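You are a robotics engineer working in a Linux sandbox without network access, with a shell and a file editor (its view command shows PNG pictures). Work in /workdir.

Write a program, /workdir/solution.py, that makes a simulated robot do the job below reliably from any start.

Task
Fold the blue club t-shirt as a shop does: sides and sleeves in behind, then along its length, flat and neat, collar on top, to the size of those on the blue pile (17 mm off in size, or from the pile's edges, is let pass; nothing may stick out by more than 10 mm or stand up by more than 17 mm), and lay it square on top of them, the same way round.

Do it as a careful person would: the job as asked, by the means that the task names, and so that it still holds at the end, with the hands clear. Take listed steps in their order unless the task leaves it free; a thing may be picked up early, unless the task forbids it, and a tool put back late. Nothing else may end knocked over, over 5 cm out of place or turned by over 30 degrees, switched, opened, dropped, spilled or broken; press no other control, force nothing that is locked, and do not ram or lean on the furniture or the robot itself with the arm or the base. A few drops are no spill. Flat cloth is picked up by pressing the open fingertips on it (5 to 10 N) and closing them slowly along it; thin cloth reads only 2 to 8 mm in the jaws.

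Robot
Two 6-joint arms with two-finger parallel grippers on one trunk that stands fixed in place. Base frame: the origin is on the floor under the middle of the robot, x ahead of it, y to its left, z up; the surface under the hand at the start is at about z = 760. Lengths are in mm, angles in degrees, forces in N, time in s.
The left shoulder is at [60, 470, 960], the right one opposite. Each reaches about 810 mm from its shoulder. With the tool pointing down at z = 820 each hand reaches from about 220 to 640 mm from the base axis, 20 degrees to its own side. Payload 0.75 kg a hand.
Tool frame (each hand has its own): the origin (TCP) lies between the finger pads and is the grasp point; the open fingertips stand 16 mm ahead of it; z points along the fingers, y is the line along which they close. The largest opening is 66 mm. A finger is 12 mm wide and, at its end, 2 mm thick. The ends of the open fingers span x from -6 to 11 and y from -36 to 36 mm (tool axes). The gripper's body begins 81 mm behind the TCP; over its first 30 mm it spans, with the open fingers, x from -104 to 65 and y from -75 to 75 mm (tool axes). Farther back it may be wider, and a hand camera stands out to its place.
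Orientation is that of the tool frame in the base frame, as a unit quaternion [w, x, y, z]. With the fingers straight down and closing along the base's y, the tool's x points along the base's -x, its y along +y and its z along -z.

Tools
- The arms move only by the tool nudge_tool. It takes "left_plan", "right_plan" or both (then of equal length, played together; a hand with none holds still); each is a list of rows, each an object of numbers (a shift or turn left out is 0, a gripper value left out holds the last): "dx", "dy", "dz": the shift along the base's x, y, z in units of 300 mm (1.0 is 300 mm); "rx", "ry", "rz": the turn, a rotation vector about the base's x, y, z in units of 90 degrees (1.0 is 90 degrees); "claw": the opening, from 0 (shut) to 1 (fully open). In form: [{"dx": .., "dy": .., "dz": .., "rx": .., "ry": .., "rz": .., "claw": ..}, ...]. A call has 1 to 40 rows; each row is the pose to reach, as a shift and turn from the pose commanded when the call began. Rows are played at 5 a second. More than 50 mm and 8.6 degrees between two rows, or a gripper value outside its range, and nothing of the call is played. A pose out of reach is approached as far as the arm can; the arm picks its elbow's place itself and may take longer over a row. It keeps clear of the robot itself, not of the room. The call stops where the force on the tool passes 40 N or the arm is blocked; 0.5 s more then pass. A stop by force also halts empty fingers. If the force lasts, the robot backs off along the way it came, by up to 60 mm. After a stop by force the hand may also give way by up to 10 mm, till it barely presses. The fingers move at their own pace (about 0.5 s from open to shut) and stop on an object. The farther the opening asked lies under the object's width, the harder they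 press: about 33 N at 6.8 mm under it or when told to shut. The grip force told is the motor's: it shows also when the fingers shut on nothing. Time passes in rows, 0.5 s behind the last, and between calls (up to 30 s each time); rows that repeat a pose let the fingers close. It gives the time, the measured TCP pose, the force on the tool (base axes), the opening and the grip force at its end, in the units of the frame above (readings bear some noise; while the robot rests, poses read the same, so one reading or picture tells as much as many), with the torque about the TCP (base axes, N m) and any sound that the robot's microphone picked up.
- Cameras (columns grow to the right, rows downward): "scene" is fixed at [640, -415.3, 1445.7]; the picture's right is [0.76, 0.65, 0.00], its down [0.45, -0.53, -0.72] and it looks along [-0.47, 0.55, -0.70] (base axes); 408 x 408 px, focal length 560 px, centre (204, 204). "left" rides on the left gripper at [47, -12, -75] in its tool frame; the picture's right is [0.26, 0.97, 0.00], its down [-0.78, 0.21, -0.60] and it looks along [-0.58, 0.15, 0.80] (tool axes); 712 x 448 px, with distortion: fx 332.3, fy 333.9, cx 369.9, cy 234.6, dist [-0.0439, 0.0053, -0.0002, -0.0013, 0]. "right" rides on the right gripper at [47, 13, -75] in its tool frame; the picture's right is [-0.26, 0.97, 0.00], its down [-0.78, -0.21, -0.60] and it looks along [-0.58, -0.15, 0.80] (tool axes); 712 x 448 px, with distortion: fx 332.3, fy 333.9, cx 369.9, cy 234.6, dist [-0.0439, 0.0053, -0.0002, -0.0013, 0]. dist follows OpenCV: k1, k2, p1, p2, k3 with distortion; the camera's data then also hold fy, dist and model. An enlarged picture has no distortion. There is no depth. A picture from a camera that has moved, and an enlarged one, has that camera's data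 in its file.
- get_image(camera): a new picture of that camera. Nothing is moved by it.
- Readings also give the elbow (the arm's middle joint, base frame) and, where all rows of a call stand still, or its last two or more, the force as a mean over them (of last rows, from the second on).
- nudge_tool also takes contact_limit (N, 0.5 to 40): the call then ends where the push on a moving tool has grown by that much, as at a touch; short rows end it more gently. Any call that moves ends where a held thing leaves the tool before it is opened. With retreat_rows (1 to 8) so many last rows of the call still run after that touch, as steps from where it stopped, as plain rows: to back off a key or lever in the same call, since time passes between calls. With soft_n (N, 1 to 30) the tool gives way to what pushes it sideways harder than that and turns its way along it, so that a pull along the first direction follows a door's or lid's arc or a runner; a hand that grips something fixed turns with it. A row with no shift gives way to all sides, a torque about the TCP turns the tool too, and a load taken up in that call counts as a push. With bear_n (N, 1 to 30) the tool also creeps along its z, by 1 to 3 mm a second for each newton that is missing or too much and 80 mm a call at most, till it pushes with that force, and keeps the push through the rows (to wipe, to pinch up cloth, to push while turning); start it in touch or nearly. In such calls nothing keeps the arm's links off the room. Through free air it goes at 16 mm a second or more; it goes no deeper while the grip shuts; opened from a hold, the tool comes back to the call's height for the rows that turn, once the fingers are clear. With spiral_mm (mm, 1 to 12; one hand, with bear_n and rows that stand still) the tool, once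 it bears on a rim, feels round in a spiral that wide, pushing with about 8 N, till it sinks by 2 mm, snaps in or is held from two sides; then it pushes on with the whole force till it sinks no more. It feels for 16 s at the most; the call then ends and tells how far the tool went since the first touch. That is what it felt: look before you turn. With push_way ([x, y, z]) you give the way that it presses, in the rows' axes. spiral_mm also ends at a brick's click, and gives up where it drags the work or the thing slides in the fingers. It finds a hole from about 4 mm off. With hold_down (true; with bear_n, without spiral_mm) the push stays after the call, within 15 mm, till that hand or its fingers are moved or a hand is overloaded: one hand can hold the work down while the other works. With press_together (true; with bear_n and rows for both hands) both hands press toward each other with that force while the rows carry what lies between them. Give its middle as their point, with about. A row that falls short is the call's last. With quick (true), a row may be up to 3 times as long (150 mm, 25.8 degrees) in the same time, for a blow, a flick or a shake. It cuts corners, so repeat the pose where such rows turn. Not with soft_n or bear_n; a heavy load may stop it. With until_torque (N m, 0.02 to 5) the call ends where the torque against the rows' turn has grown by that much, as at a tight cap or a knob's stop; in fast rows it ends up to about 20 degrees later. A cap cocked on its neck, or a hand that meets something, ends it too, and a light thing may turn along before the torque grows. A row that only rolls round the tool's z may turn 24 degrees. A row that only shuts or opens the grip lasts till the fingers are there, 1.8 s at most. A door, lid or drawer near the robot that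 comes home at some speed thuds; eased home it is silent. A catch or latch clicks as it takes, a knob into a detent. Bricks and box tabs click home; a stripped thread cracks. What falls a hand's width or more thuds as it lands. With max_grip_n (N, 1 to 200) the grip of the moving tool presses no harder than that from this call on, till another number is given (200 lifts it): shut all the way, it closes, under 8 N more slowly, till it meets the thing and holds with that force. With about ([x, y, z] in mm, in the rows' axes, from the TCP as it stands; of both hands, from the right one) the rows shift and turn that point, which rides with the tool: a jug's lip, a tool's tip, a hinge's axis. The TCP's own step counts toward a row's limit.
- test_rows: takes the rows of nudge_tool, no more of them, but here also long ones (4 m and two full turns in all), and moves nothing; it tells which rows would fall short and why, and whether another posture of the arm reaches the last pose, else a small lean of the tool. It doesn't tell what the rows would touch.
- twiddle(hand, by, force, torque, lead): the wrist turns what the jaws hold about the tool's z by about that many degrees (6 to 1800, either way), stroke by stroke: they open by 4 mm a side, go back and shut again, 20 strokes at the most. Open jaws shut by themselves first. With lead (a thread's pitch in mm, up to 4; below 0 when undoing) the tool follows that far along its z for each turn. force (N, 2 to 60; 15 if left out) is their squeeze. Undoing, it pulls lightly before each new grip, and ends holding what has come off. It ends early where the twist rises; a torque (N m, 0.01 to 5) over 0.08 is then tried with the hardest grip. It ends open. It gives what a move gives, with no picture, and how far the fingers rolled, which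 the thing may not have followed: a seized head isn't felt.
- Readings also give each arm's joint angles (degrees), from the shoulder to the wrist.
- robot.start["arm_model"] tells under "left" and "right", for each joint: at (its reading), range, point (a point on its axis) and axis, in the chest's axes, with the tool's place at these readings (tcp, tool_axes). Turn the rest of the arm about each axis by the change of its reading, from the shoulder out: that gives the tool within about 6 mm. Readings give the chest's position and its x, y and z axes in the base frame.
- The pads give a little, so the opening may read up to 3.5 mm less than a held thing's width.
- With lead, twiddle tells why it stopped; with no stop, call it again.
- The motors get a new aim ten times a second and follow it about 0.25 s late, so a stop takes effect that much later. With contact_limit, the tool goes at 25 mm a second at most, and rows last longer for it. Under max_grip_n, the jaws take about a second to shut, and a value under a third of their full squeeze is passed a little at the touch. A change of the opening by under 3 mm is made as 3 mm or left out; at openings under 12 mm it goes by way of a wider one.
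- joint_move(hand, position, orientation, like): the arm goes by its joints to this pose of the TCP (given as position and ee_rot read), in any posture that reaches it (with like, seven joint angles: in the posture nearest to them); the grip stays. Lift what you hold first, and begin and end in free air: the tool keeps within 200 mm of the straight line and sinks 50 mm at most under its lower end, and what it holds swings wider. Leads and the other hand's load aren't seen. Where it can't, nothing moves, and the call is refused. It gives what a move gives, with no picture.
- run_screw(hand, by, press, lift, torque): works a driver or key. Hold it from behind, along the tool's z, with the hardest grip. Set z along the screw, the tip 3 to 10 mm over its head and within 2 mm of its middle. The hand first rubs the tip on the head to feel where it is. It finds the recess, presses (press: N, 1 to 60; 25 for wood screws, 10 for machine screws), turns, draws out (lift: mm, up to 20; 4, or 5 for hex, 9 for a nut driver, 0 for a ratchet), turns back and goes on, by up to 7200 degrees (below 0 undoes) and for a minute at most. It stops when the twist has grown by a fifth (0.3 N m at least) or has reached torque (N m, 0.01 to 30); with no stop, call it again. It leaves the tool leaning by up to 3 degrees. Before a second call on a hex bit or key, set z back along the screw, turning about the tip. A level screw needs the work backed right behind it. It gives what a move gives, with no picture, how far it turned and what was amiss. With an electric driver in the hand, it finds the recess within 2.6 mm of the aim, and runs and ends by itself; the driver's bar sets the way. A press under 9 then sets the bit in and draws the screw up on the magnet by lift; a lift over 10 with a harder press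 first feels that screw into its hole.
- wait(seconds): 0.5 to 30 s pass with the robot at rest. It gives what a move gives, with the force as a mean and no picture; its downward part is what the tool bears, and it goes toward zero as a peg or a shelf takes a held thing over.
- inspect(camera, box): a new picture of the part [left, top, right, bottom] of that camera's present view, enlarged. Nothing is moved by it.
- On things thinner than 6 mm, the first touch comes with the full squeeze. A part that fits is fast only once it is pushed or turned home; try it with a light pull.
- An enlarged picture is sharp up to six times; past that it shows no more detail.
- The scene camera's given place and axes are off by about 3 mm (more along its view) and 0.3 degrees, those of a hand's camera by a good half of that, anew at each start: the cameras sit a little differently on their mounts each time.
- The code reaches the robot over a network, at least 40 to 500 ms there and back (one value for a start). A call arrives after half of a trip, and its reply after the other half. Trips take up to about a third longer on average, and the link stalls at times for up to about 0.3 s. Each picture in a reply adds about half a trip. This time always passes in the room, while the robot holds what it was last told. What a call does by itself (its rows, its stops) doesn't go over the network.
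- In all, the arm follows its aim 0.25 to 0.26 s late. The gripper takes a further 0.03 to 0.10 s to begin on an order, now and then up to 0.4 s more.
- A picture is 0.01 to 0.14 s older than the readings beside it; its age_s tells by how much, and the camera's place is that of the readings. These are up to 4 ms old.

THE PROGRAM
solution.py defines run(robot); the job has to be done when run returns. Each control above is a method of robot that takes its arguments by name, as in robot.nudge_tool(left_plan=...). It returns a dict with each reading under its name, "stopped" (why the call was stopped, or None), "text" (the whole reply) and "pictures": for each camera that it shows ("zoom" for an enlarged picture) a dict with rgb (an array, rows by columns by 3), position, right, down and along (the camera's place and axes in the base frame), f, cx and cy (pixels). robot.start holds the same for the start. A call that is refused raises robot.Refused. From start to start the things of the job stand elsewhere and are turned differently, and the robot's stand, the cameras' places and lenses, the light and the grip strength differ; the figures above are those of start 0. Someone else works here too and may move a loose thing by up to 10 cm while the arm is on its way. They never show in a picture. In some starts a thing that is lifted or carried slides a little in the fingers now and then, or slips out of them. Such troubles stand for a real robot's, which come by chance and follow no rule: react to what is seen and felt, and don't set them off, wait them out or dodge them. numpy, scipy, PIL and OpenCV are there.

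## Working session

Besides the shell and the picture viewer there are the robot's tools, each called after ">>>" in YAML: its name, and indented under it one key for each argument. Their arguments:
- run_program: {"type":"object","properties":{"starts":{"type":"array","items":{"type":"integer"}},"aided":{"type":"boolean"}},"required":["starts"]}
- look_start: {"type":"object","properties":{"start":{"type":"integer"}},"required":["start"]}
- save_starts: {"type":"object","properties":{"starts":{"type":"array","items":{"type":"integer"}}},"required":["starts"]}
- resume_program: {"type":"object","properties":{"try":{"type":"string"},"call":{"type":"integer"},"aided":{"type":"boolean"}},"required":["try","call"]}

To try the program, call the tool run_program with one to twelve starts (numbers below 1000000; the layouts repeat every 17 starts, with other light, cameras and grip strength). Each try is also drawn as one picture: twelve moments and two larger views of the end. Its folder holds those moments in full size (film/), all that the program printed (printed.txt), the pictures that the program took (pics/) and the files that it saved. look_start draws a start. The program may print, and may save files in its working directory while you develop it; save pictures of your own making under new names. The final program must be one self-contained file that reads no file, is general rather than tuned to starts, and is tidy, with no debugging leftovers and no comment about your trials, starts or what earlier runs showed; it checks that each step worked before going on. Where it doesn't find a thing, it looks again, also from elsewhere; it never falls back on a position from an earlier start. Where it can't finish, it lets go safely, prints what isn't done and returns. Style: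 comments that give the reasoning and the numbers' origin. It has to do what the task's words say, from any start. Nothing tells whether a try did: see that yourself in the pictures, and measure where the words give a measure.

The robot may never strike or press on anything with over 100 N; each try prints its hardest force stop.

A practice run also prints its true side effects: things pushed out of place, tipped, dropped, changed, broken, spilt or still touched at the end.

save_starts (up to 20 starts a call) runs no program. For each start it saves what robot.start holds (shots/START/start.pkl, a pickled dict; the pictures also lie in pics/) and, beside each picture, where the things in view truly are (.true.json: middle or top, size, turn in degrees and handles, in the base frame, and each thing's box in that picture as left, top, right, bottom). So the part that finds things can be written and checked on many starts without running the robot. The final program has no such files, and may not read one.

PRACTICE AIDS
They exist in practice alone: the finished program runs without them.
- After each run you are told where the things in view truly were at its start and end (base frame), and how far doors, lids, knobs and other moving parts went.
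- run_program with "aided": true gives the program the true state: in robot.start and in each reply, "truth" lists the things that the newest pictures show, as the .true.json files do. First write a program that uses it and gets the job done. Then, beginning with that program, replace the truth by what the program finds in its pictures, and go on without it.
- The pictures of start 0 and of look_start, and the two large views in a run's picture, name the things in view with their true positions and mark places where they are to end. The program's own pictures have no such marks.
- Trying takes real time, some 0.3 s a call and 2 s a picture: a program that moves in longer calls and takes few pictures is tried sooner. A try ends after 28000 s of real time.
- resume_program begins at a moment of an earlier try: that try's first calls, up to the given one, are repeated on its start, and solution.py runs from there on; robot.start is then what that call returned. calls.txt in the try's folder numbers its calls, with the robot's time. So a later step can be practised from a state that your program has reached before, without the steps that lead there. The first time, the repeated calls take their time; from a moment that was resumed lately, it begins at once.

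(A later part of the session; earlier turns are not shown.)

```bash
cd /workdir && wc -l src/*.py && cat mk.sh && cat src/a_head.py src/b_view.py src/c_arm.py
```

```text
    70 src/a_head.py
   241 src/b_view.py
   409 src/c_arm.py
   318 src/d_sight.py
    67 src/dbg.py
   212 src/e_cloth.py
   295 src/f_fold.py
   156 src/g_pile.py
   173 src/h_stack.py
  1941 total
#!/bin/bash
# ./mk.sh [exp]: practice program (library + debugging aids + experiment);  ./mk.sh final: the clean program
cd /workdir
if [ "$1" = final ]; then cat src/[a-z]_*.py | grep -v '#D$' > solution.py
else cat src/[a-z]_*.py src/dbg.py xlib.py ${1:-exp.py} > solution.py; fi
python3 -c "import ast;ast.parse(open('/workdir/solution.py').read())"; date
import re
from contextlib import suppress

import numpy as np
import cv2
from scipy import ndimage
from scipy.optimize import least_squares
from scipy.spatial.transform import Rotation

HANDS = ("left", "right")
TABLE_Z = 760.0
UP = np.array([0.0, 0.0, 1.0])


def unit(v):
    v = np.asarray(v, float)
    return v / max(np.linalg.norm(v), 1e-9)


def norm(v):
    return float(np.linalg.norm(v))


def rot(vector):
    """Rotation matrix of a rotation vector in radians."""
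    return cv2.Rodrigues(np.asarray(vector, float))[0]


def rotvec(matrix):
    return Rotation.from_matrix(matrix).as_rotvec()


def at(xy, height=0.0):
    """The point so far above the table."""
    return np.array([xy[0], xy[1], TABLE_Z + height])


def across(v):
    """A plane vector turned a quarter turn to the left."""
    return np.array([-v[1], v[0]])


def heading(degrees):
    return np.array([np.cos(np.radians(degrees)), np.sin(np.radians(degrees))])


def bearing(v):
    return float(np.degrees(np.arctan2(v[1], v[0])))


def wrap(degrees):
    return (degrees + 180.0) % 360.0 - 180.0


def first(options):
    """The first of the options that is there; None if none is."""
    return next(filter(None, options), None)


def disc(radius):
    return cv2.getStructuringElement(cv2.MORPH_ELLIPSE, (2 * radius + 1,) * 2)


def grow(mask, radius):
    return cv2.dilate(mask.astype(np.uint8), disc(radius)) > 0


def shrink(mask, radius):
    return cv2.erode(mask.astype(np.uint8), disc(radius)) > 0


# ---------------------------------------------------------------- pictures

# Top views are drawn on one grid over the table: rows run along x, columns along y.
CELL = 1.5
GRID_ORIGIN = np.array([150.0, -810.0])
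GRID_SHAPE = (520, 1000)

# Outlines of the fingers in the left camera, as tangents (right, down); the right
# camera is its mirror image. They are drawn a little wide, as the mounts vary.
OPEN_FINGERS = (
    [(-1.3, -0.27), (-0.30, -0.335), (-0.30, -0.21), (-0.90, 0.78), (-1.3, 0.78)],
    [(0.325, -0.175), (0.262, -0.07), (0.435, 0.78), (1.3, 0.78), (1.3, 0.30), (0.87, 0.13)],
)
SHUT_FINGERS = (
    [(0.01, -0.26), (-0.30, -0.13), (-0.52, -0.16), (-0.67, -0.07), (-0.79, 0.20), (-0.80, 0.38),
     (-1.1, 0.78), (1.0, 0.78), (0.91, 0.35), (0.82, 0.13), (0.46, 0.05)],
)


def to_cells(xy):
    """Table coordinates to (column, row) of the grid."""
    return ((np.asarray(xy, float)[..., :2] - GRID_ORIGIN) / CELL)[..., ::-1]


def from_cells(cells):
    return np.asarray(cells, float)[..., ::-1] * CELL + GRID_ORIGIN


GRID_XY = from_cells(np.dstack(np.meshgrid(np.arange(GRID_SHAPE[1]),
                                           np.arange(GRID_SHAPE[0])))).astype(np.float32)


def blueness(rgb):
    """How much of a pixel's colour is blue over red, -1 to 1, whatever its brightness."""
    rgb = rgb.astype(np.float32)
    return (rgb[..., 2] - rgb[..., 0]) / (rgb[..., 2] + rgb[..., 0] + 16.0)


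class View:
    """One picture with its camera; place and axes are corrected once it has been located."""

    def __init__(self, picture, camera, opening=None):
        self.camera = camera
        self.rgb = np.asarray(picture["rgb"])
        self.told_place = np.array(picture["position"], float)
        axes = np.array([picture["right"], picture["down"], picture["along"]], float).T
        self.told_axes = Rotation.from_matrix(axes).as_matrix()
        self.place, self.axes = self.told_place.copy(), self.told_axes.copy()
        self.focal = np.array([picture["f"], picture.get("fy", picture["f"])], float)
        self.centre = np.array([picture["cx"], picture["cy"]], float)
        self.dist = np.array(picture.get("dist", np.zeros(5)), float)
        self.located = False
        self.clear = np.ones(self.rgb.shape[:2], np.uint8)
        if opening is not None:
            for outline in OPEN_FINGERS if opening > 60 else SHUT_FINGERS + OPEN_FINGERS * (opening > 12):
                outline = np.array(outline) * (1 if camera == "left" else -1, 1)
                cv2.fillPoly(self.clear, [np.int32(np.round(self.pixels(outline)))], 0)

    def pixels(self, tangents):
        x, y = tangents[..., 0], tangents[..., 1]
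        k1, k2, p1, p2, k3 = self.dist.astype(x.dtype)
        r2 = np.minimum(x * x + y * y, 3.0)
        gain = 1 + r2 * (k1 + r2 * (k2 + r2 * k3))
        u = x * gain + 2 * p1 * x * y + p2 * (r2 + 2 * x * x)
        v = y * gain + 2 * p2 * x * y + p1 * (r2 + 2 * y * y)
        return np.stack([u, v], -1) * self.focal.astype(x.dtype) + self.centre.astype(x.dtype)

    def tangents(self, points):
        """Directions of base-frame points in the camera; points behind it land far outside."""
        points = np.asarray(points)
        local = (points - self.place.astype(points.dtype)) @ self.axes.astype(points.dtype)
        return np.where(local[..., 2:] > 5, local[..., :2] / np.maximum(local[..., 2:], 5), 3)

    def project(self, points):
        return self.pixels(self.tangents(points))

    def rays(self, pixels):
        matrix = np.array([[self.focal[0], 0, self.centre[0]], [0, self.focal[1], self.centre[1]], [0, 0, 1]])
        flat = cv2.undistortPoints(np.asarray(pixels, float).reshape(-1, 1, 2), matrix, self.dist)[:, 0]
        return np.c_[flat, np.ones(len(flat))] @ self.axes.T

    def on_plane(self, pixels, height=0.0):
        rays = self.rays(pixels)
        return (self.place + rays * ((TABLE_Z + height - self.place[2]) / rays[:, 2:]))[:, :2]

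    def from_above(self, height=0.0):
        """The picture redrawn on the grid: colours, what is seen, and mm per pixel there."""
        points = np.dstack([GRID_XY, np.full(GRID_SHAPE, TABLE_Z + height, np.float32)])
        uv = np.ascontiguousarray(self.project(points), np.float32)
        colours = cv2.remap(self.rgb, uv, None, cv2.INTER_LINEAR)
        seen = cv2.remap(self.clear * 255, uv, None, cv2.INTER_LINEAR) > 250
        offset = points - self.place.astype(np.float32)
        reach = np.linalg.norm(offset, axis=2)
        depth = np.maximum(offset @ self.axes[:, 2].astype(np.float32), 1)
        coarse = np.sqrt(depth ** 3 / max(self.place[2] - TABLE_Z - height, 1)) / self.focal[0]
        return colours, seen & (reach < 4 * (self.place[2] - TABLE_Z)), coarse.astype(np.float32)

    def pattern(self):
        """The table cover's pattern from above, free of the lighting, and where it shows."""
        colours, seen, coarse = self.from_above()
        smooth = cv2.GaussianBlur(colours, (0, 0), 1.0)
        blue = shrink(blueness(smooth) > 0.15, 3)
        lit = cv2.blur(smooth.max(2), (9, 9)) > 14
        seen = shrink(seen & lit & ~grow(blue, 7), 1) & (coarse < 4.5)
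        weight = seen.astype(np.float32)
        green = np.log(smooth[..., 1].astype(np.float32) + 12)
        mean = cv2.GaussianBlur(green * weight, (0, 0), 6) / (cv2.GaussianBlur(weight, (0, 0), 6) + 1e-6)
        return (green - mean) * weight, seen, coarse


def match_patches(pattern, seen, reference, known, search, half=14, most=110):
    """Pairs of table points that show the same piece of pattern in two top views."""
    size = (2 * half + 1,) * 2
    whole = cv2.blur(seen.astype(np.float32), size) > 0.97
    whole &= cv2.blur(pattern * pattern, size) > 0.08 ** 2
    whole &= cv2.blur(known.astype(np.float32), size) > 0.8
    margin = half + search
    whole[:margin] = whole[-margin - 1:] = whole[:, :margin] = whole[:, -margin - 1:] = False
    stride = max(6, int(np.sqrt(whole.sum() / most)))
    pairs = []
    for row, col in np.argwhere(whole[::stride, ::stride]) * stride:
        patch = pattern[row - half:row + half + 1, col - half:col + half + 1]
        area = reference[row - margin:row + margin + 1, col - margin:col + margin + 1]
        score = cv2.matchTemplate(area, patch, cv2.TM_CCOEFF_NORMED)
        _, best, _, (u, v) = cv2.minMaxLoc(score)
        if best < 0.55 or not (0 < u < 2 * search and 0 < v < 2 * search):
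            continue
        du = (score[v, u + 1] - score[v, u - 1]) / (2 * (2 * best - score[v, u + 1] - score[v, u - 1]) + 1e-9)
        dv = (score[v + 1, u] - score[v - 1, u]) / (2 * (2 * best - score[v + 1, u] - score[v - 1, u]) + 1e-9)
        pairs.append([(col, row), (col + u + du - search, row + v + dv - search)])
    return from_cells(np.array(pairs, float).reshape(-1, 2, 2))


def consistent(pairs, tolerance):
    """The pairs that one mapping between two views of a plane explains."""
    if len(pairs) < 8:
        return pairs[:0]
    _, good = cv2.findHomography(pairs[:, 0], pairs[:, 1], cv2.RANSAC, tolerance)
    good = np.zeros(len(pairs), bool) if good is None else good[:, 0] > 0
    return pairs[good] if good.sum() >= max(8, 0.3 * len(pairs)) else pairs[:0]


def local_rays(view, xy):
    return (np.c_[xy, np.full(len(xy), TABLE_Z)] - view.place) @ view.axes


def hit_table(place, axes, rays):
    rays = rays @ axes.T
    return place[:2] + rays[:, :2] * ((TABLE_Z - place[2]) / rays[:, 2:])


class TableMap:
    """The pattern of the table cover as a map, on which every later picture is located.

    The arms' readings are degrees off, which is centimetres on the table; the
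    pattern gives a camera's place to about a millimetre.
    """

    def __init__(self, views):
        for search, tolerance in ((40, 5.0), (10, 2.5), (4, 1.5)):
            links = self.adjust(views, search, tolerance)
        self.sum = np.zeros(GRID_SHAPE, np.float32)
        self.weight = np.zeros(GRID_SHAPE, np.float32)
        for view, count in zip(views, links):
            view.located = count >= 25
            if view.located:
                self.add(view)

    @staticmethod
    def adjust(views, search, tolerance):
        """Move all cameras till their pictures agree; the told poses are weak anchors."""
        tops = [view.pattern() for view in views]
        ties, links = [], np.zeros(len(views), int)
        for i in range(len(views)):
            for j in range(i):
                pairs = consistent(match_patches(*tops[i][:2], *tops[j][:2], search, most=50), tolerance)
                if len(pairs):
                    ties.append((i, j, local_rays(views[i], pairs[:, 0]), local_rays(views[j], pairs[:, 1])))
                    links[[i, j]] += len(pairs)
        # Errors of the told poses as the robot's description gives them (mm, radians).
        slack = np.array([[3] * 3 + [0.005] * 3 if v.camera == "scene" else [7] * 3 + [0.07] * 3 for v in views])

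        now = np.array([np.r_[v.place - v.told_place, rotvec(v.axes @ v.told_axes.T)] for v in views])

        def poses(x):
            moves = now + x.reshape(-1, 6) * slack
            return [(v.told_place + d[:3], rot(d[3:]) @ v.told_axes) for v, d in zip(views, moves)]

        def misfit(x):
            cameras = poses(x)
            gaps = [(hit_table(*cameras[i], a) - hit_table(*cameras[j], b)).ravel() for i, j, a, b in ties]
            return np.concatenate([gap / np.sqrt(1 + np.abs(gap)) for gap in gaps] + [x + (now / slack).ravel()])

        for view, pose in zip(views, poses(least_squares(misfit, np.zeros(now.size), max_nfev=15).x)):
            view.place, view.axes = pose
        return links

    def add(self, view, only_new=False):
        pattern, seen, coarse = view.pattern()
        weight = seen / np.maximum(coarse, 1.0) ** 4
        if only_new:
            weight[self.weight > 0] *= 0.05
        self.sum += pattern * weight
        self.weight += weight

    def locate(self, view, search=30):
        """Correct a view's pose by the map; it keeps its predicted pose if too little pattern shows."""
        reference = self.sum / (self.weight + 1e-9)
        place, axes = view.place, view.axes
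        slack = np.array([6.0] * 3 + [0.03] * 3)
        for reach, tolerance in ((search, 4.0), (5, 1.5)):
            pattern, seen, _ = view.pattern()
            pairs = consistent(match_patches(pattern, seen, reference, self.weight > 0, reach), tolerance)
            if len(pairs) < 12:
                view.place, view.axes = place, axes
                return False
            rays = local_rays(view, pairs[:, 0])

            def misfit(x):
                d = x * slack
                return np.r_[(hit_table(place + d[:3], rot(d[3:]) @ axes, rays) - pairs[:, 1]).ravel(), x]

            fit = least_squares(misfit, np.zeros(6))
            view.place, view.axes = place + (fit.x * slack)[:3], rot((fit.x * slack)[3:]) @ axes
        view.located = True
        return True


def top_view(views, height=0.0):
    """One picture from above, each spot taken from the views that show it best."""
    total = np.zeros(GRID_SHAPE + (3,), np.float32)
    weights = np.zeros(GRID_SHAPE, np.float32)
    for view in views:
        colours, seen, coarse = view.from_above(height)
        inward = np.minimum(cv2.distanceTransform(seen.astype(np.uint8), cv2.DIST_L2, 3) / 15, 1)
        weight = inward ** 2 / np.maximum(coarse, 0.7) ** 6
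        total += colours * weight[..., None]
        weights += weight
    return (total / (weights[..., None] + 1e-12)).astype(np.uint8), weights > 0


# ---------------------------------------------------------------- arms

TIP = np.array([2.5, 0.0, 16.0])   # middle of the fingertips in the tool frame
JAWS = 66.0
# From the fingertips, in tool axes: the gripper's cross-shaped body; with it the open fingers and the wrist.
BODY = np.array([(x, side * y, z) for x, y in ((-106, 40), (-25, 75), (25, 75), (63, 40))
                 for side in (1, -1) for z in (-97.0, -135.0)])
HAND = np.vstack([BODY, [(x, y, 0) for x in (-9, 9) for y in (-36, 36)],
                  [(*heading(angle) * 52, -250) for angle in range(0, 360, 45)]])
WAYS = np.array([unit(np.r_[heading(angle), slope]) for angle in range(0, 360, 10) for slope in (-1, -0.4, 0, 0.4, 1)])
APART = 14.0      # the least gap between the hands; each may be some millimetres from where it is thought to be
MOST_TURN = 138.0   # of a hand from the way that its arm points; the wrist ends at 175, and leaning uses up some
# Friction holds the three big joints still while their aim is within this much of them.
PLAY = np.radians([0.27, 0.62, 0.55])
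UPPER_ARM_KINK = 11.3   # the line shoulder-elbow leans this much more than the shoulder joint reads


def tool_axes(facing, lean=0.0):
    """Fingers level on the table; the tool leans by `lean` degrees, its tips toward `facing`.

    The hand camera looks toward `facing` too, and the fingers close across it.
    """
    angles = np.stack(np.broadcast_arrays(facing, np.negative(lean)), -1)
< truncated lines 353-484 >
...urn np.zeros(6)
        places, moves, normals, sides = map(np.array, zip(*self.sightings[-40:]))
        weights = (0.5 + np.linalg.norm(places - tcp, axis=1) / 100 + 0.3 * np.minimum(self.moves - moves, 3)) ** -2
        offsets = np.linalg.solve(np.eye(6) / 0.04 ** 2 + np.tensordot(weights, normals, 1), weights @ sides)
        return self.jacobian(tcp, axes) @ offsets

    def truth_of(self, tcp, axes, opening=None):
        error = self.error(tcp, axes)
        axes = rot(error[3:]) @ axes
        return Pose(tcp + error[:3] + axes @ TIP, axes, opening)

    def reading_for(self, pose):
        """The reading at which the tool truly has this pose."""
        tcp = pose.tip - pose.axes @ TIP
        error = self.error(tcp, pose.axes)
        error = self.error(tcp - error[:3], rot(-error[3:]) @ pose.axes)
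        return tcp - error[:3], rot(-error[3:]) @ pose.axes

    def spare(self, tip, axes):
        """Degrees (or mm of clearance) left to the nearest limit, for a stack of tool axes."""
        error = self.error(tip - axes[0] @ TIP, axes[0])
        told_tcp, told_axes = tip - error[:3] - axes @ TIP, rot(-error[3:]) @ axes   # the robot's limits go by its readings
        pointing = told_axes[:, :, 2]
        wrist = told_tcp - pointing * self.hand - self.shoulder
        span, radius = np.linalg.norm(wrist, axis=1), np.linalg.norm(wrist[:, :2], axis=1)
        cosine = (self.upper ** 2 - self.fore ** 2 + span ** 2) / (2 * span * self.upper)
        upper = np.arctan2(radius, wrist[:, 2]) - np.arccos(np.minimum(cosine, 1))
        elbow = self.upper * np.c_[wrist[:, :2] * (np.sin(upper) / radius)[:, None], np.cos(upper)]
        forearm = (wrist - elbow) / self.fore
        pitch = np.c_[-wrist[:, 1], wrist[:, 0], 0 * radius] / radius[:, None]
        ahead, aside, under = (np.sum(pointing * axis, 1) for axis in (forearm, pitch, np.cross(pitch, forearm)))
        bend, roll = np.degrees([np.arctan2(np.hypot(aside, under), ahead), np.arctan2(np.abs(aside), under)])
        hinge, fingers = np.cross(forearm, pointing), told_axes[:, :, 1]
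        twist = np.degrees(np.arctan2(np.sum(fingers * np.cross(hinge, pointing), 1), np.sum(fingers * hinge, 1)))
        body = tip + np.swapaxes(axes @ BODY.T, 1, 2)
        if self.pile is not None:
            over = np.abs(self.pile.local(body)) < (PILE_LENGTH / 2 + 25, PILE_WIDTH / 2 + 25)
            body[..., 2] -= PILE_TOP * over.all(2)
        clearance = body[..., 2].min(1) - TABLE_Z
        # The arms stand on a bench: the back of the gripper must stay ahead of x = 185 or over z = 868, as test_rows tells.
        back = told_tcp[:, None] + np.swapaxes(told_axes @ (BODY[1::2] + TIP).T, 1, 2)
        bench = np.maximum(back[..., 0] - 185, back[..., 2] - 868).min(1)
        # Kept in hand: 14 mm of stretch, 1.5 degrees at the shoulder, 6 at the wrist and 8 mm under the
        # gripper's body. Near the straight wrist, or bent upward from it, the forearm would roll over.
        return np.min([(self.upper + self.fore - 14 - span) / 5, self.most_bend - 9 - bend, 169 - np.abs(twist), clearance - 8,
                       self.most_shoulder - 1.5 - np.degrees(upper) + UPPER_ARM_KINK, bend - 20, 95 - roll, bench / 3], 0)

    def leaned(self, pose):
        """The pose, leaned in the arm's plane no more than the arm needs to reach it, and what is then spare."""
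        axes = tipped(pose.axes, bearing(pose.tip - self.shoulder), sorted(range(-60, 110), key=abs))
        spare = self.spare(pose.tip, axes)
        best = np.argmax(np.minimum(spare, 0))
        return Pose(pose.tip, axes[best], pose.opening), spare[best]

    def within_reach(self, pose):
        """The pose with the lean that it needs; if no lean will do, it is drawn in toward the shoulder."""
        inward = np.r_[unit((self.shoulder - pose.tip)[:2]), 0.0]
        for short in range(0, 300, 3):
            near, spare = self.leaned(pose.shifted(inward * short, pose.opening))
            if spare >= 0:
                break
        return near

    def upright(self, tip, opening=None, turn=0.0):
        """Fingers down at `tip`, turned so much from the way that the arm points."""
        return Pose(tip, tool_axes(bearing(tip - self.shoulder) + turn), opening)

    def gaze(self, point, turn, lean, distance):
        """A pose from which the left camera sees `point` between the open fingers, with about this turn, lean and distance."""
        changes = np.mgrid[-45:46:15, -16:41:4, -120:1:30].reshape(3, -1).T
        for turned, leaned, far in changes[np.argsort(np.linalg.norm(changes * (0.4, 1, 0.15), axis=1))] + (turn, lean, distance):
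            axes = tool_axes(bearing(point - self.shoulder) + turned, leaned)
            tip = point - axes @ (np.array([44.5, -12, -91]) + far * np.array([-0.44, 0.08, 0.894]))
            if abs(turned) <= MOST_TURN and self.spare(tip, axes[None])[0] >= 0:
                return Pose(tip, axes, JAWS)
        raise Trouble("the left camera can't be brought over that place")

    def halfway(self, first, second):
        """The pose between two others. The wrist can't roll round by the back, so it takes the long way."""
        middle = first.toward(second, 0.5)
        turns = [wrap(pose.facing() - bearing(pose.tip - self.shoulder)) for pose in (first, second)]
        return self.upright(middle.tip, middle.opening, np.mean(turns)) if np.ptp(turns) > 130 else middle

    def stances(self, tip, ridge, turns):
        """The best ways to stand at `tip` with both fingertips level, for a ridge of cloth that runs along
        `ridge`, the hand's turn being between the two `turns`: their faults, and their tool axes."""
        straight = bearing(tip - self.shoulder)
        turn, lean = np.mgrid[0:360:5, -52:53:4].reshape(2, -1)
        turn = wrap(turn + ridge - straight)
        axes = tool_axes(straight + turn, lean)
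        fault = (wrap(2 * (straight + turn - ridge)) / 2) ** 2 + 0.1 * lean ** 2 + 0.005 * turn ** 2
        fault[(self.spare(tip, axes) < 0.5) | (turn < turns[0]) | (turn > turns[1])] = np.inf
        best = np.argsort(fault)[:300]
        return fault[best], axes[best]


class Trouble(Exception):
    """A step has not worked; what lies on the table has to be looked at afresh."""


class Rig:
    """Both arms and their cameras."""

    def __init__(self, robot):
        self.robot = robot
        self.arms = {hand: Arm(hand, robot.start) for hand in HANDS}
        self.map = None
        self.clock = 0.0

    def pose(self, hand):
        """Where the hand truly is."""
        arm = self.arms[hand]
        return arm.truth_of(arm.tcp, arm.axes, arm.opening)

    def send(self, rows, **options):
        """One call of the arms' tool; the rows are aims, for each hand."""
        arguments = {}
        for hand in rows[0]:
            start = self.arms[hand].aim
            arguments[hand + "_plan"] = plan = []
            for pose in (row[hand] for row in rows):
                values = np.r_[(pose.tip - start.tip) / 300, rotvec(pose.axes @ start.axes.T) / (np.pi / 2)]
                plan.append(dict(zip(("dx", "dy", "dz", "rx", "ry", "rz"), map(float, values))))
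                if pose.opening is not None:
                    plan[-1]["claw"] = float(np.clip(pose.opening / JAWS, 0, 1))
        return self.call(self.robot.nudge_tool, **arguments, **options)

    def call(self, tool, **arguments):
        try:
            reply = tool(**arguments)
        except self.robot.Refused as refusal:
            raise Trouble("a move was refused: %s" % refusal)
        self.clock = reply["clock"]
        for arm in self.arms.values():
            arm.read(reply)
        return reply

    def swing(self, hand, pose):
        """Go by the joints, into the usual posture: the way out for a wrist that has wound up against an end."""
        arm = self.arms[hand]
        x, y, z, w = map(float, Rotation.from_matrix(pose.axes).as_quat())
        straight = bearing(pose.tip - arm.shoulder)
        self.call(self.robot.joint_move, hand=hand, position=(pose.tip - pose.axes @ TIP).tolist(), orientation=[w, x, y, z],
                  like=[-straight, 15, 0, 70, 0, 95, wrap(pose.facing() - straight)])
        arm.aim, arm.unsure = arm.likely_aim(False), True

    def play(self, plans, fine=False, **options):
        """Play rows of true poses, as many for each hand. Fine moves go on from the last one's error."""
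        arms = {hand: self.arms[hand] for hand in plans}
        wanted = [{hand: Pose(*arms[hand].reading_for(pose), pose.opening) for hand, pose in zip(plans, poses)}
                  for poses in zip(*plans.values())]
        while wanted:
            offsets = {hand: arm.rest if fine else arm.offset for hand, arm in arms.items()}
            aims = [arm.aims_for([row[hand] for row in wanted], offsets[hand]) for hand, arm in arms.items()]
            rows, served, last = [], [], {hand: arm.aim for hand, arm in arms.items()}
            for index, poses in enumerate(zip(*aims)):   # no step may pass 50 mm or 8.6 degrees
                row = dict(zip(arms, poses))
                parts = max(last[hand].steps_to(row[hand], 49.5, 8.5) for hand in arms)
                rows += [{hand: last[hand].toward(row[hand], (i + 1) / parts) for hand in arms} for i in range(parts)]
                served += [index] * (parts - 1) + [index + 1]
                last = row
            reply = self.send(rows[:40], **options)
            # A row that falls short is the call's last; that hand's aim is then as far as it has got.
            short = dict(re.findall(r"(left|right) hand out of reach[^:]*: row (\d+)", reply["text"]))
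            end = min([len(rows), 40] + [int(row) for row in short.values()]) - 1
            done = max(served[end], served[end - 1] * (end > 0) + bool(short))
            for hand, arm in arms.items():
                aim = Pose(rows[end][hand].tip, rows[end][hand].axes)
                if reply["stopped"] or hand in short or norm(aim.tip - arm.tcp - offsets[hand][:3]) > 40:
                    aim = arm.likely_aim(reply["stopped"])
                # Only a free arm tells its usual error, and the first moves tell most.
                free = arm.opening > 20 and not fine and done == len(wanted)
                trust = 1.0 if arm.unsure and not (short or reply["stopped"]) else max(0.25, 1 / (1.3 + arm.moves)) * free
                arm.arrived(aim, offsets[hand], trust)
                arm.unsure = hand in short or arm.unsure and bool(short)
            if reply["stopped"]:
                raise Trouble("a move was stopped: %s" % reply["stopped"])
            goal, wanted = wanted[done - 1], wanted[done:]
            if done and any(norm(goal[hand].tip - arm.tcp) > 45 for hand, arm in arms.items()):
                raise Trouble("an arm has fallen short")

    def reachable(self, poses, linked):
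        """The poses as the arms can take them. Linked hands hold one cloth: where one falls short, both give way."""
        for _ in range(3):
            near = {hand: self.arms[hand].within_reach(pose) for hand, pose in poses.items()}
            short = max((near[hand].tip - poses[hand].tip for hand in poses), key=norm)
            if not linked or norm(short) < 1:
                break
            poses = {hand: pose.shifted(short, pose.opening) for hand, pose in poses.items()}
        if len(near) == 2:   # where the hands come close, the left one leans out of the way
            left, right = near["left"], near["right"]
            axes = tipped(left.axes, bearing(right.tip - left.tip), np.arange(0, 60, 2.0))
            room = np.minimum(gaps(left.tip, axes, right.tip, right.axes[None])[:, 0], APART)
            room[1:] += 5 * np.minimum(self.arms["left"].spare(left.tip, axes)[1:], 0)
            near["left"] = Pose(left.tip, axes[np.argmax(room)], left.opening)
            if room.max() < APART - 6: print('DBG close', room.max(), left.tip, right.tip)  #D
        return near

    def stances(self, grips):
        """Level poses for one hand or both, clear of each other; `grips` holds what Arm.stances takes."""
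        faults, axes = zip(*(self.arms[hand].stances(*grip) for hand, grip in grips.items()))
        tips, fault = [grip[0] for grip in grips.values()], faults[0]
        if len(grips) == 2:
            fault = np.where(gaps(tips[0], axes[0], tips[1], axes[1]) < APART, np.inf, np.add.outer(*faults))
        if np.isinf(fault.min()):
            return None
        best = np.unravel_index(np.argmin(fault), fault.shape)
        return {hand: Pose(tip, stack[i]) for hand, tip, stack, i in zip(grips, tips, axes, best)}

    def go(self, *waypoints, step=42.0, turn=7.5, stay=0, linked=False, fine=False):
        """Lead the hands through waypoints (each a pose for every hand), leaning them as reach demands."""
        last, rows = {hand: self.pose(hand) for hand in waypoints[0]}, []
        for poses in waypoints:
            poses = self.reachable(poses, linked)
            middle = {hand: self.arms[hand].halfway(last[hand], poses[hand]) for hand in poses}
            count = max(middle[hand].steps_to(poses[hand], step / 2, turn / 2) for hand in poses)
            for share in np.linspace(0, 2, count + 1)[1:]:
                ends = (last, middle, share) if share < 1 else (middle, poses, share - 1)
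                rows.append(self.reachable({h: ends[0][h].toward(ends[1][h], ends[2]) for h in poses}, linked))
            last = poses
        self.play({hand: [row[hand] for row in rows + rows[-1:] * stay] for hand in last}, fine)

    def settle(self, tips, tolerance=2.0, tries=2):
        """Friction leaves the fingertips some millimetres off: move on by what is missing."""
        for _ in range(tries):
            plans = {}
            for hand, tip in tips.items():
                now = self.pose(hand)
                if norm(tip - now.tip) > tolerance:
                    plans[hand] = [self.arms[hand].carried(now, (tip - now.tip) * share) for share in (0.6, 1.0)]
            if not plans:
                break
            self.play(plans, fine=True)

    def grip(self, openings, **options):
        """Move the fingers alone."""
        self.send([{hand: self.arms[hand].aim.shifted(0, opening) for hand, opening in openings.items()}], **options)

    def view(self, hand, picture):
        """A hand camera's picture, with its pose as far as the arm's errors are known."""
        arm = self.arms[hand]
        view = View(picture, hand, arm.opening)
        error = arm.error(arm.tcp, arm.axes)
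        turn = rot(error[3:])
        view.place = arm.tcp + error[:3] + turn @ (view.told_place - arm.tcp)
        view.axes = turn @ view.told_axes
        return view

    def look(self, hand):
        view = self.view(hand, self.robot.get_image(camera=hand)["pictures"][hand])
        if self.map is not None and self.map.locate(view):
            self.arms[hand].note(view)
        return view
```

```bash
cd /workdir && cat src/d_sight.py
```

```text
# ---------------------------------------------------------------- what lies on the table

BLUE = 0.15   # the shirts' blueness is over 0.3 even in shade; that of the cover and the print is under 0.05

# Shapes are in mm: (toward the collar, to the left of that). The pile's were measured on its top shirt.
PILE_TOP = 42.0
PILE_LENGTH, PILE_WIDTH = 222.0, 180.0
SIDES = (0, 90, 180, 270)   # the ways to the collar, the left, the fold and the right


def mirrored(half):
    """A whole outline from its left half."""
    half = np.array(half, float)
    return np.vstack([half, half[::-1] * (1, -1)])


PILE_OUTLINE = mirrored([(-110, 70), (-102, 83), (-75, 87), (80, 90), (90, 84), (99, 61), (108, 50), (98, 20)])
PILE_PRINT = mirrored([(-80, 12), (-55, 12), (2, 36)])


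def cells_in(polygon):
    mask = np.zeros(GRID_SHAPE, np.uint8)
    cv2.fillPoly(mask, [np.int32(np.round(to_cells(polygon) * 8))], 1, shift=3)
    return mask > 0


def sample(image, xy):
    """Values of a top view at table points."""
    cells = to_cells(xy)
    return ndimage.map_coordinates(image.astype(np.float32), [cells[..., 1], cells[..., 0]], order=1, mode="nearest")


def depth_in(mask):
    """Distance from the mask's rim in mm, positive inside."""
    inside, outside = (np.minimum(cv2.distanceTransform(m.astype(np.uint8), cv2.DIST_L2, 5), 999) for m in (mask, ~mask))
    return np.where(mask, inside - 0.5, 0.5 - outside) * CELL


def largest_part(mask):
    count, labels, stats, _ = cv2.connectedComponentsWithStats(mask.astype(np.uint8))
    return labels == 1 + np.argmax(stats[1:, cv2.CC_STAT_AREA]) if count > 1 else mask


def along_rim(polygon, spacing=6.0):
    """Evenly spaced points on a polygon."""
    pieces = zip(polygon, np.roll(polygon, -1, 0))
    return np.vstack([np.linspace(a, b, max(1, int(norm(b - a) / spacing)), endpoint=False) for a, b in pieces])


class Frame:
    """A place on the table with a heading in degrees."""

    def __init__(self, origin, angle):
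        self.origin, self.angle = np.array(origin, float), float(angle)
        self.axes = np.array([heading(angle), across(heading(angle))])

    def __call__(self, points):
        return self.origin + np.asarray(points, float) @ self.axes

    def local(self, xy):
        return (np.asarray(xy, float)[..., :2] - self.origin) @ self.axes.T


def search_shape(evidence, polygons, rim):
    """The frame in which a shape (an outline, then its holes) covers most of the evidence (-1 to 1) and
    least of it lies just outside the points of its `rim`; with the share that agrees."""
    coarse = 4
    small = cv2.resize(evidence.astype(np.float32), None, fx=1 / coarse, fy=1 / coarse, interpolation=cv2.INTER_AREA)
    size, middle = CELL * coarse, (polygons[0].min(0) + polygons[0].max(0)) / 2
    half = int(np.linalg.norm(polygons[0] - middle, axis=1).max() / size) + 6
    best = (-np.inf, None)
    for angle in range(0, 360, 4):
        turned = Frame((half, half), angle)
        body, band = np.zeros((2, 2 * half + 1, 2 * half + 1), np.uint8)
        cv2.fillPoly(body, [np.int32(np.round(turned((p - middle) / size)[:, ::-1] * 8)) for p in polygons], 1, shift=3)
        band[tuple(np.int32(np.round(turned((rim - middle) / size))).T)] = 1
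        weights = np.float32(np.where(grow(band, 3), 2.0 * body - 1, 0.3 * body))
        scores = cv2.filter2D(small, -1, weights / np.abs(weights).sum(), borderType=cv2.BORDER_CONSTANT)
        _, score, _, cell = cv2.minMaxLoc(scores)
        if score > best[0]:
            place = Frame(from_cells((np.array(cell) + 0.5) * coarse - 0.5), angle)
            best = (score, Frame(place(-middle), angle))
    return best


def snap(frame, points, mask, seen, scale=3.0):
    """Move a frame till its points lie on the mask's rim; points far from the rim count little."""
    depth, known = depth_in(mask), shrink(seen, 3)

    def moved(x):
        return Frame(frame.origin + x[:2] * 10, frame.angle + x[2] * 3)

    points = points[sample(known, frame(points)) > 0.5]
    if len(points) < 10:
        return frame
    return moved(least_squares(lambda x: sample(depth, moved(x)(points)), np.zeros(3), loss="cauchy",
                               f_scale=scale, diff_step=None, x_scale=1.0, jac="3-point").x)


def follow(frame, outline, views, height, shifts, turns=(0,)):
    """The frame moved by one of these shifts and turns to where the views show the outline, and the misfit in mm."""
    blue, seen = blue_in(views, height)
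    depth, known = depth_in(ndimage.binary_fill_holes(shrink(grow(blue, 3), 3))), shrink(seen, 3)
    found = []
    for turn in turns:
        points = Frame((0, 0), frame.angle + turn)(outline) + frame(shifts)[:, None]
        off = np.where(sample(known, points) > 0.5, np.minimum(np.abs(sample(depth, points)), 8), 4).mean(1)
        off += 0.005 * np.linalg.norm(shifts, axis=1)
        found.append((off.min(), Frame(frame(shifts[np.argmin(off)]), frame.angle + turn)))
    return min(found, key=lambda fit: fit[0])[::-1]


def table_edge(views):
    """The x at which the red cover begins; the table's edge runs along y."""
    colours, seen = top_view(views)
    colours = colours.astype(np.float32) + 5
    red = (colours[..., 0] > 2 * colours[..., 1]) & (colours[..., 0] > 1.6 * colours[..., 2])
    middle = np.abs(GRID_XY[0, :, 1] - 150) < 350
    share = red[:, middle].sum(1) / np.maximum(seen[:, middle].sum(1), 50)
    covered = np.flatnonzero(ndimage.minimum_filter1d(share, 15, origin=-7) > 0.04)
    if not len(covered):
        raise Trouble("the table's edge is not in view")
    return float(GRID_XY[covered[0], 0, 0])


def blue_in(views, height):
    """Where the views show blue at this height, and where they show anything."""
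    colours, seen = top_view(views, height)
    return (blueness(cv2.GaussianBlur(colours, (0, 0), 0.8)) > BLUE) & seen, seen


def find_pile(views):
    """The frame of the pile's top shirt, by its outline and its print; None if it is not in view."""
    blue, seen = blue_in(views, PILE_TOP - 5)
    score, frame = search_shape(2.0 * blue - seen, [PILE_OUTLINE, PILE_PRINT], np.vstack([along_rim(PILE_OUTLINE), along_rim(PILE_PRINT)]))
    print('DBG pile score', round(score, 2))  #D
    if score < 0.6:   # the pile scores 0.62 to 0.85, other blue shapes less
        return None
    solid = ndimage.binary_fill_holes(shrink(grow(blue, 5), 5))
    return snap(frame, along_rim(PILE_OUTLINE), solid, seen)


def find_loaded_pile(views, last):
    """The frame of the pile with the shirt on it, near its last one; None if it is not there."""
    outline = along_rim(mirrored([(-112, 80), (-104, 92), (85, 94), (106, 60)]), 8)
    frame, misfit = follow(last, outline, views, PILE_TOP + 8, np.mgrid[-114:115:3, -114:115:3].reshape(2, -1).T, range(-21, 22, 3))
    print('DBG loaded misfit', round(misfit, 1))  #D
    return frame if misfit < 5.2 else None


class Sight:
    """The loose shirt from above: its outline, and its print."""

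    def __init__(self, views, pile, height=6.0):
        self.views, self.height = views, height
        votes = np.zeros(GRID_SHAPE, np.float32)
        self.seen = np.zeros(GRID_SHAPE, bool)
        for view in views:
            colours, seen, coarse = view.from_above(height)
            if pile is not None:
                seen &= ~self.behind(pile, view, height)
            tint = blueness(cv2.GaussianBlur(colours, (0, 0), 0.8))
            # A raised fold hides the cover from one side only, so red that is seen outweighs blue.
            # Grey may be cover, but also print, deep shade or an arm.
            light = colours.max(2)
            blue = tint > BLUE * np.clip(light / 70, 0.35, 1)   # in deep shade all colours fade
            vote = np.where(blue, 1.0, np.where(tint < -0.25, -4.0, -0.9 * (light > 60)))
            votes += seen * vote / np.maximum(coarse, 0.7) ** 3
            self.seen |= seen
        self.blue = grow(shrink(votes > 0, 1), 1)
        # The print is white: gaps of its size within the blue are cloth too.
        self.cloth = ndimage.binary_fill_holes(largest_part(shrink(grow(self.blue, 4), 4)))
        self.area = self.cloth.sum() * CELL ** 2
        self.points = GRID_XY[self.cloth].astype(float)
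        self.depth = depth_in(self.cloth)

    @staticmethod
    def behind(pile, view, height):
        """The cells that the pile hides from a camera; its lower shirt may stand out by 15 mm."""
        corners = pile(mirrored([(-PILE_LENGTH / 2 - 12, PILE_WIDTH / 2 + 15), (PILE_LENGTH / 2 + 15, PILE_WIDTH / 2 + 15)]))
        above = view.place[2] - TABLE_Z
        shadow = view.place[:2] + (corners - view.place[:2]) * (above - height) / (above - PILE_TOP)
        return cells_in(cv2.convexHull(np.float32(np.vstack([corners, shadow])))[:, 0])

    def inner(self, depth):
        if self.depth.max() < 15:
            raise Trouble("the shirt is not in view")
        return self.points[sample(self.depth, self.points) > depth]

    def tip(self, way, inset=15.0):
        """The spot just inside the cloth's farthest end in this direction, and the way that end points."""
        inner = self.inner(4)
        end = inner[np.argmax(inner @ way)]
        near = self.points[np.linalg.norm(self.points - end, axis=1) < 40]
        out = unit(end - near.mean(0))
        return end - out * (inset - 5), out

    def corner(self, near, out, radius):
        """The cloth's corner that points toward `out`, within `radius` of `near`; None if there is none."""
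        inner = self.inner(3)
        inner = inner[np.linalg.norm(inner - near, axis=1) < radius + 8]
        corner = inner[np.argmax(inner @ out)] + out * 4 if len(inner) else None
        return corner if len(inner) and norm(corner - near) < radius else None

    def ends(self):
        """The two tips that lie farthest apart, the left one first."""
        hull = cv2.convexHull(np.float32(self.inner(0)))[:, 0].astype(float)
        gaps = hull[:, None] - hull
        way = unit(gaps[np.unravel_index(np.argmax(np.linalg.norm(gaps, axis=2)), gaps.shape[:2])])
        way = way * np.sign(way[1] or 1)
        return self.tip(way), self.tip(-way)

    def reach(self, point, way, most=70.0):
        """How far the cloth goes on from a point in this direction; negative if it ends before the point."""
        steps = np.arange(-most, most, 0.5)
        inside = sample(self.depth, point + np.outer(steps, way)) > 0
        return float(steps[np.flatnonzero(inside)[-1]]) if inside.any() else -most

    def agrees(self, view, pile, spot):
        """Whether a closer picture still shows the cloth round this spot where it was."""
        close = Sight([view], pile)
        zone = close.seen & self.seen & (np.linalg.norm(GRID_XY - spot[:2].astype(np.float32), axis=2) < 90)
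        wrong = zone & ((close.blue & (self.depth < -14)) | (~close.blue & shrink(self.blue, 8)))
        return wrong.sum() < 0.12 * zone.sum() + 30


# The shirt as it lies flat, from the middle of its hem; measured on pictures of it.
SHIRT = mirrored([(0, 157), (242, 159), (236, 200), (315, 248), (372, 165), (408, 72), (424, 53), (412, 35)])
SHIRT_PRINT = mirrored([(200, 55), (228, 55), (322, 45)])
SHIRT_LENGTH, SHIRT_SIDE = 424.0, 157.0
SLEEVE_TIP = SHIRT[3]


def cut(polygon, point, away):
    """What is left of a polygon when all beyond `point`, in the direction `away`, is taken off."""
    beyond = (polygon - point) @ np.asarray(away, float)
    kept = []
    for a, b, over_a, over_b in zip(polygon, np.roll(polygon, -1, 0), beyond, np.roll(beyond, -1)):
        if over_a <= 0:
            kept.append(a)
        if over_a * over_b < 0:
            kept.append(a + (b - a) * over_a / (over_a - over_b))
    return np.array(kept)


def between(left, right):
    """The shirt between two lines along it."""
    return cut(cut(SHIRT, (0, left), (0, 1)), (0, right), (0, -1))


class Lie:
    """Where a flat part of the shirt lies. Only its true edges are fitted, unless it is `whole`."""

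    def __init__(self, sight, part, whole=False):
        rim = along_rim(part)
        rim = rim[[whole or cv2.pointPolygonTest(np.float32(SHIRT), tuple(point), True) < 1.5 for point in rim]]
        _, frame = search_shape(2.0 * sight.cloth - sight.seen, [part], rim)
        self.frame = frame = snap(frame, rim, sight.cloth, sight.seen)
        self.misfit = float(np.minimum(np.abs(sample(sight.depth, frame(rim))), 15).mean())
        # Only the front bears a print.
        self.front = (cells_in(frame(SHIRT_PRINT)) & sight.cloth & ~sight.blue).sum() * CELL ** 2 > 200


def flat_side(sight):
    """The lie of a sleeve with its shoulder and the collar, and its side (1 or -1); None if none lies flat."""
    part = np.vstack([SHIRT[1:11], [(380, -60), (330, 10), (260, 110)]])
    lie, side = min(((Lie(sight, part * (1, side)), side) for side in (1, -1)), key=lambda known: known[0].misfit)
    print('DBG side', round(lie.misfit, 1), side, lie.front, round(lie.frame.angle))  #D
    return (lie, side) if lie.misfit < 3.8 else None   # mm; true fits are off by 1 to 3.5, false ones by 4 and more


class Stacked:
    """The shirt on the pile, in the pile's frame: what is left of the room above the pile when each view has
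    cut away all that isn't blue in it. The first view is from straight above."""

    STEP = 2.0
    HEIGHTS = np.arange(PILE_TOP + 10, PILE_TOP + 71, STEP)

    def __init__(self, views, pile):
        grid = np.dstack(np.mgrid[-180:181:self.STEP, -160:161:self.STEP])
        points = np.float32([np.dstack([pile(grid), np.full(grid.shape[:2], TABLE_Z + height)]) for height in self.HEIGHTS])
        solid = np.ones(points.shape[:3], bool)
        for view in views:
            colours = cv2.GaussianBlur(view.rgb, (0, 0), 0.7)
            pixels = np.ascontiguousarray(view.project(points).reshape(-1, grid.shape[1], 2), np.float32)
            # Of all that is blue in the picture, the shirt is what most of the room just above the pile shows.
            labels, count = ndimage.label(grow(shrink(blueness(colours) > BLUE * np.clip(colours.max(2) / 70, 0.35, 1), 1), 1))
            shown = cv2.remap(np.float32(labels), pixels[:len(grid)], None, cv2.INTER_NEAREST)[np.abs(grid).max(2) < PILE_WIDTH / 2]
            body = labels == 1 + np.argmax(np.bincount(np.int32(shown), minlength=count + 2)[1:])
            free = np.uint8(view.clear & ~ndimage.binary_fill_holes(shrink(grow(body, 5), 5)))
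            if view is not views[0] and body.any():   # from the side, the print may lie on the skyline
                cv2.fillConvexPoly(free, cv2.convexHull(cv2.findNonZero(np.uint8(body))), 0)
            solid &= cv2.remap(free, pixels, None, cv2.INTER_NEAREST).reshape(solid.shape) == 0
        foot = largest_part(grow(shrink(solid[0], 2), 2))
        core = grow(shrink(foot, 9), 9)   # without what is narrower than 36 mm
        if core.sum() * self.STEP ** 2 < 0.6 * PILE_LENGTH * PILE_WIDTH:
            raise Trouble("the shirt does not cover the pile")
        self.points = grid[foot]
        # How far it reaches toward the collar, the left, the fold and the right; and how much of that is a mere tag.
        self.reach = np.array([(self.points @ heading(way)).max() for way in SIDES])
        self.tags = self.reach - [(grid[core] @ heading(way)).max() for way in SIDES]
        self.height = float(np.sort(solid.cumprod(0).sum(0)[foot])[-20] - 1) * self.STEP + 10
        colours, _ = top_view(views[:1], PILE_TOP + 30)
        red, green, blue = (sample(colours[..., i], pile(self.points)) + 8 for i in range(3))
        inner = shrink(foot, 8)[foot]
        cork = inner & (red > 1.6 * blue) & (green > 0.6 * red)
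        self.cork = np.median(self.points[cork], 0) if cork.sum() * self.STEP ** 2 > 150 else None
        feathers = self.points[inner & (red > 0.7 * blue) & ~cork]
        if self.cork is not None:
            feathers = feathers[(np.linalg.norm(feathers - self.cork, axis=1) < 100) & (feathers[:, 0] > self.cork[0])]
        # The way that the printed shuttlecock points is the way to the collar.
        self.askew = bearing(feathers.mean(0) - self.cork) if self.cork is not None and len(feathers) * self.STEP ** 2 > 1200 else None

    def farthest(self, way):
        """Where along this side the shirt reaches out most."""
        out = self.points @ heading(way)
        return float((self.points[out > out.max() - 5] @ across(heading(way))).mean())
```

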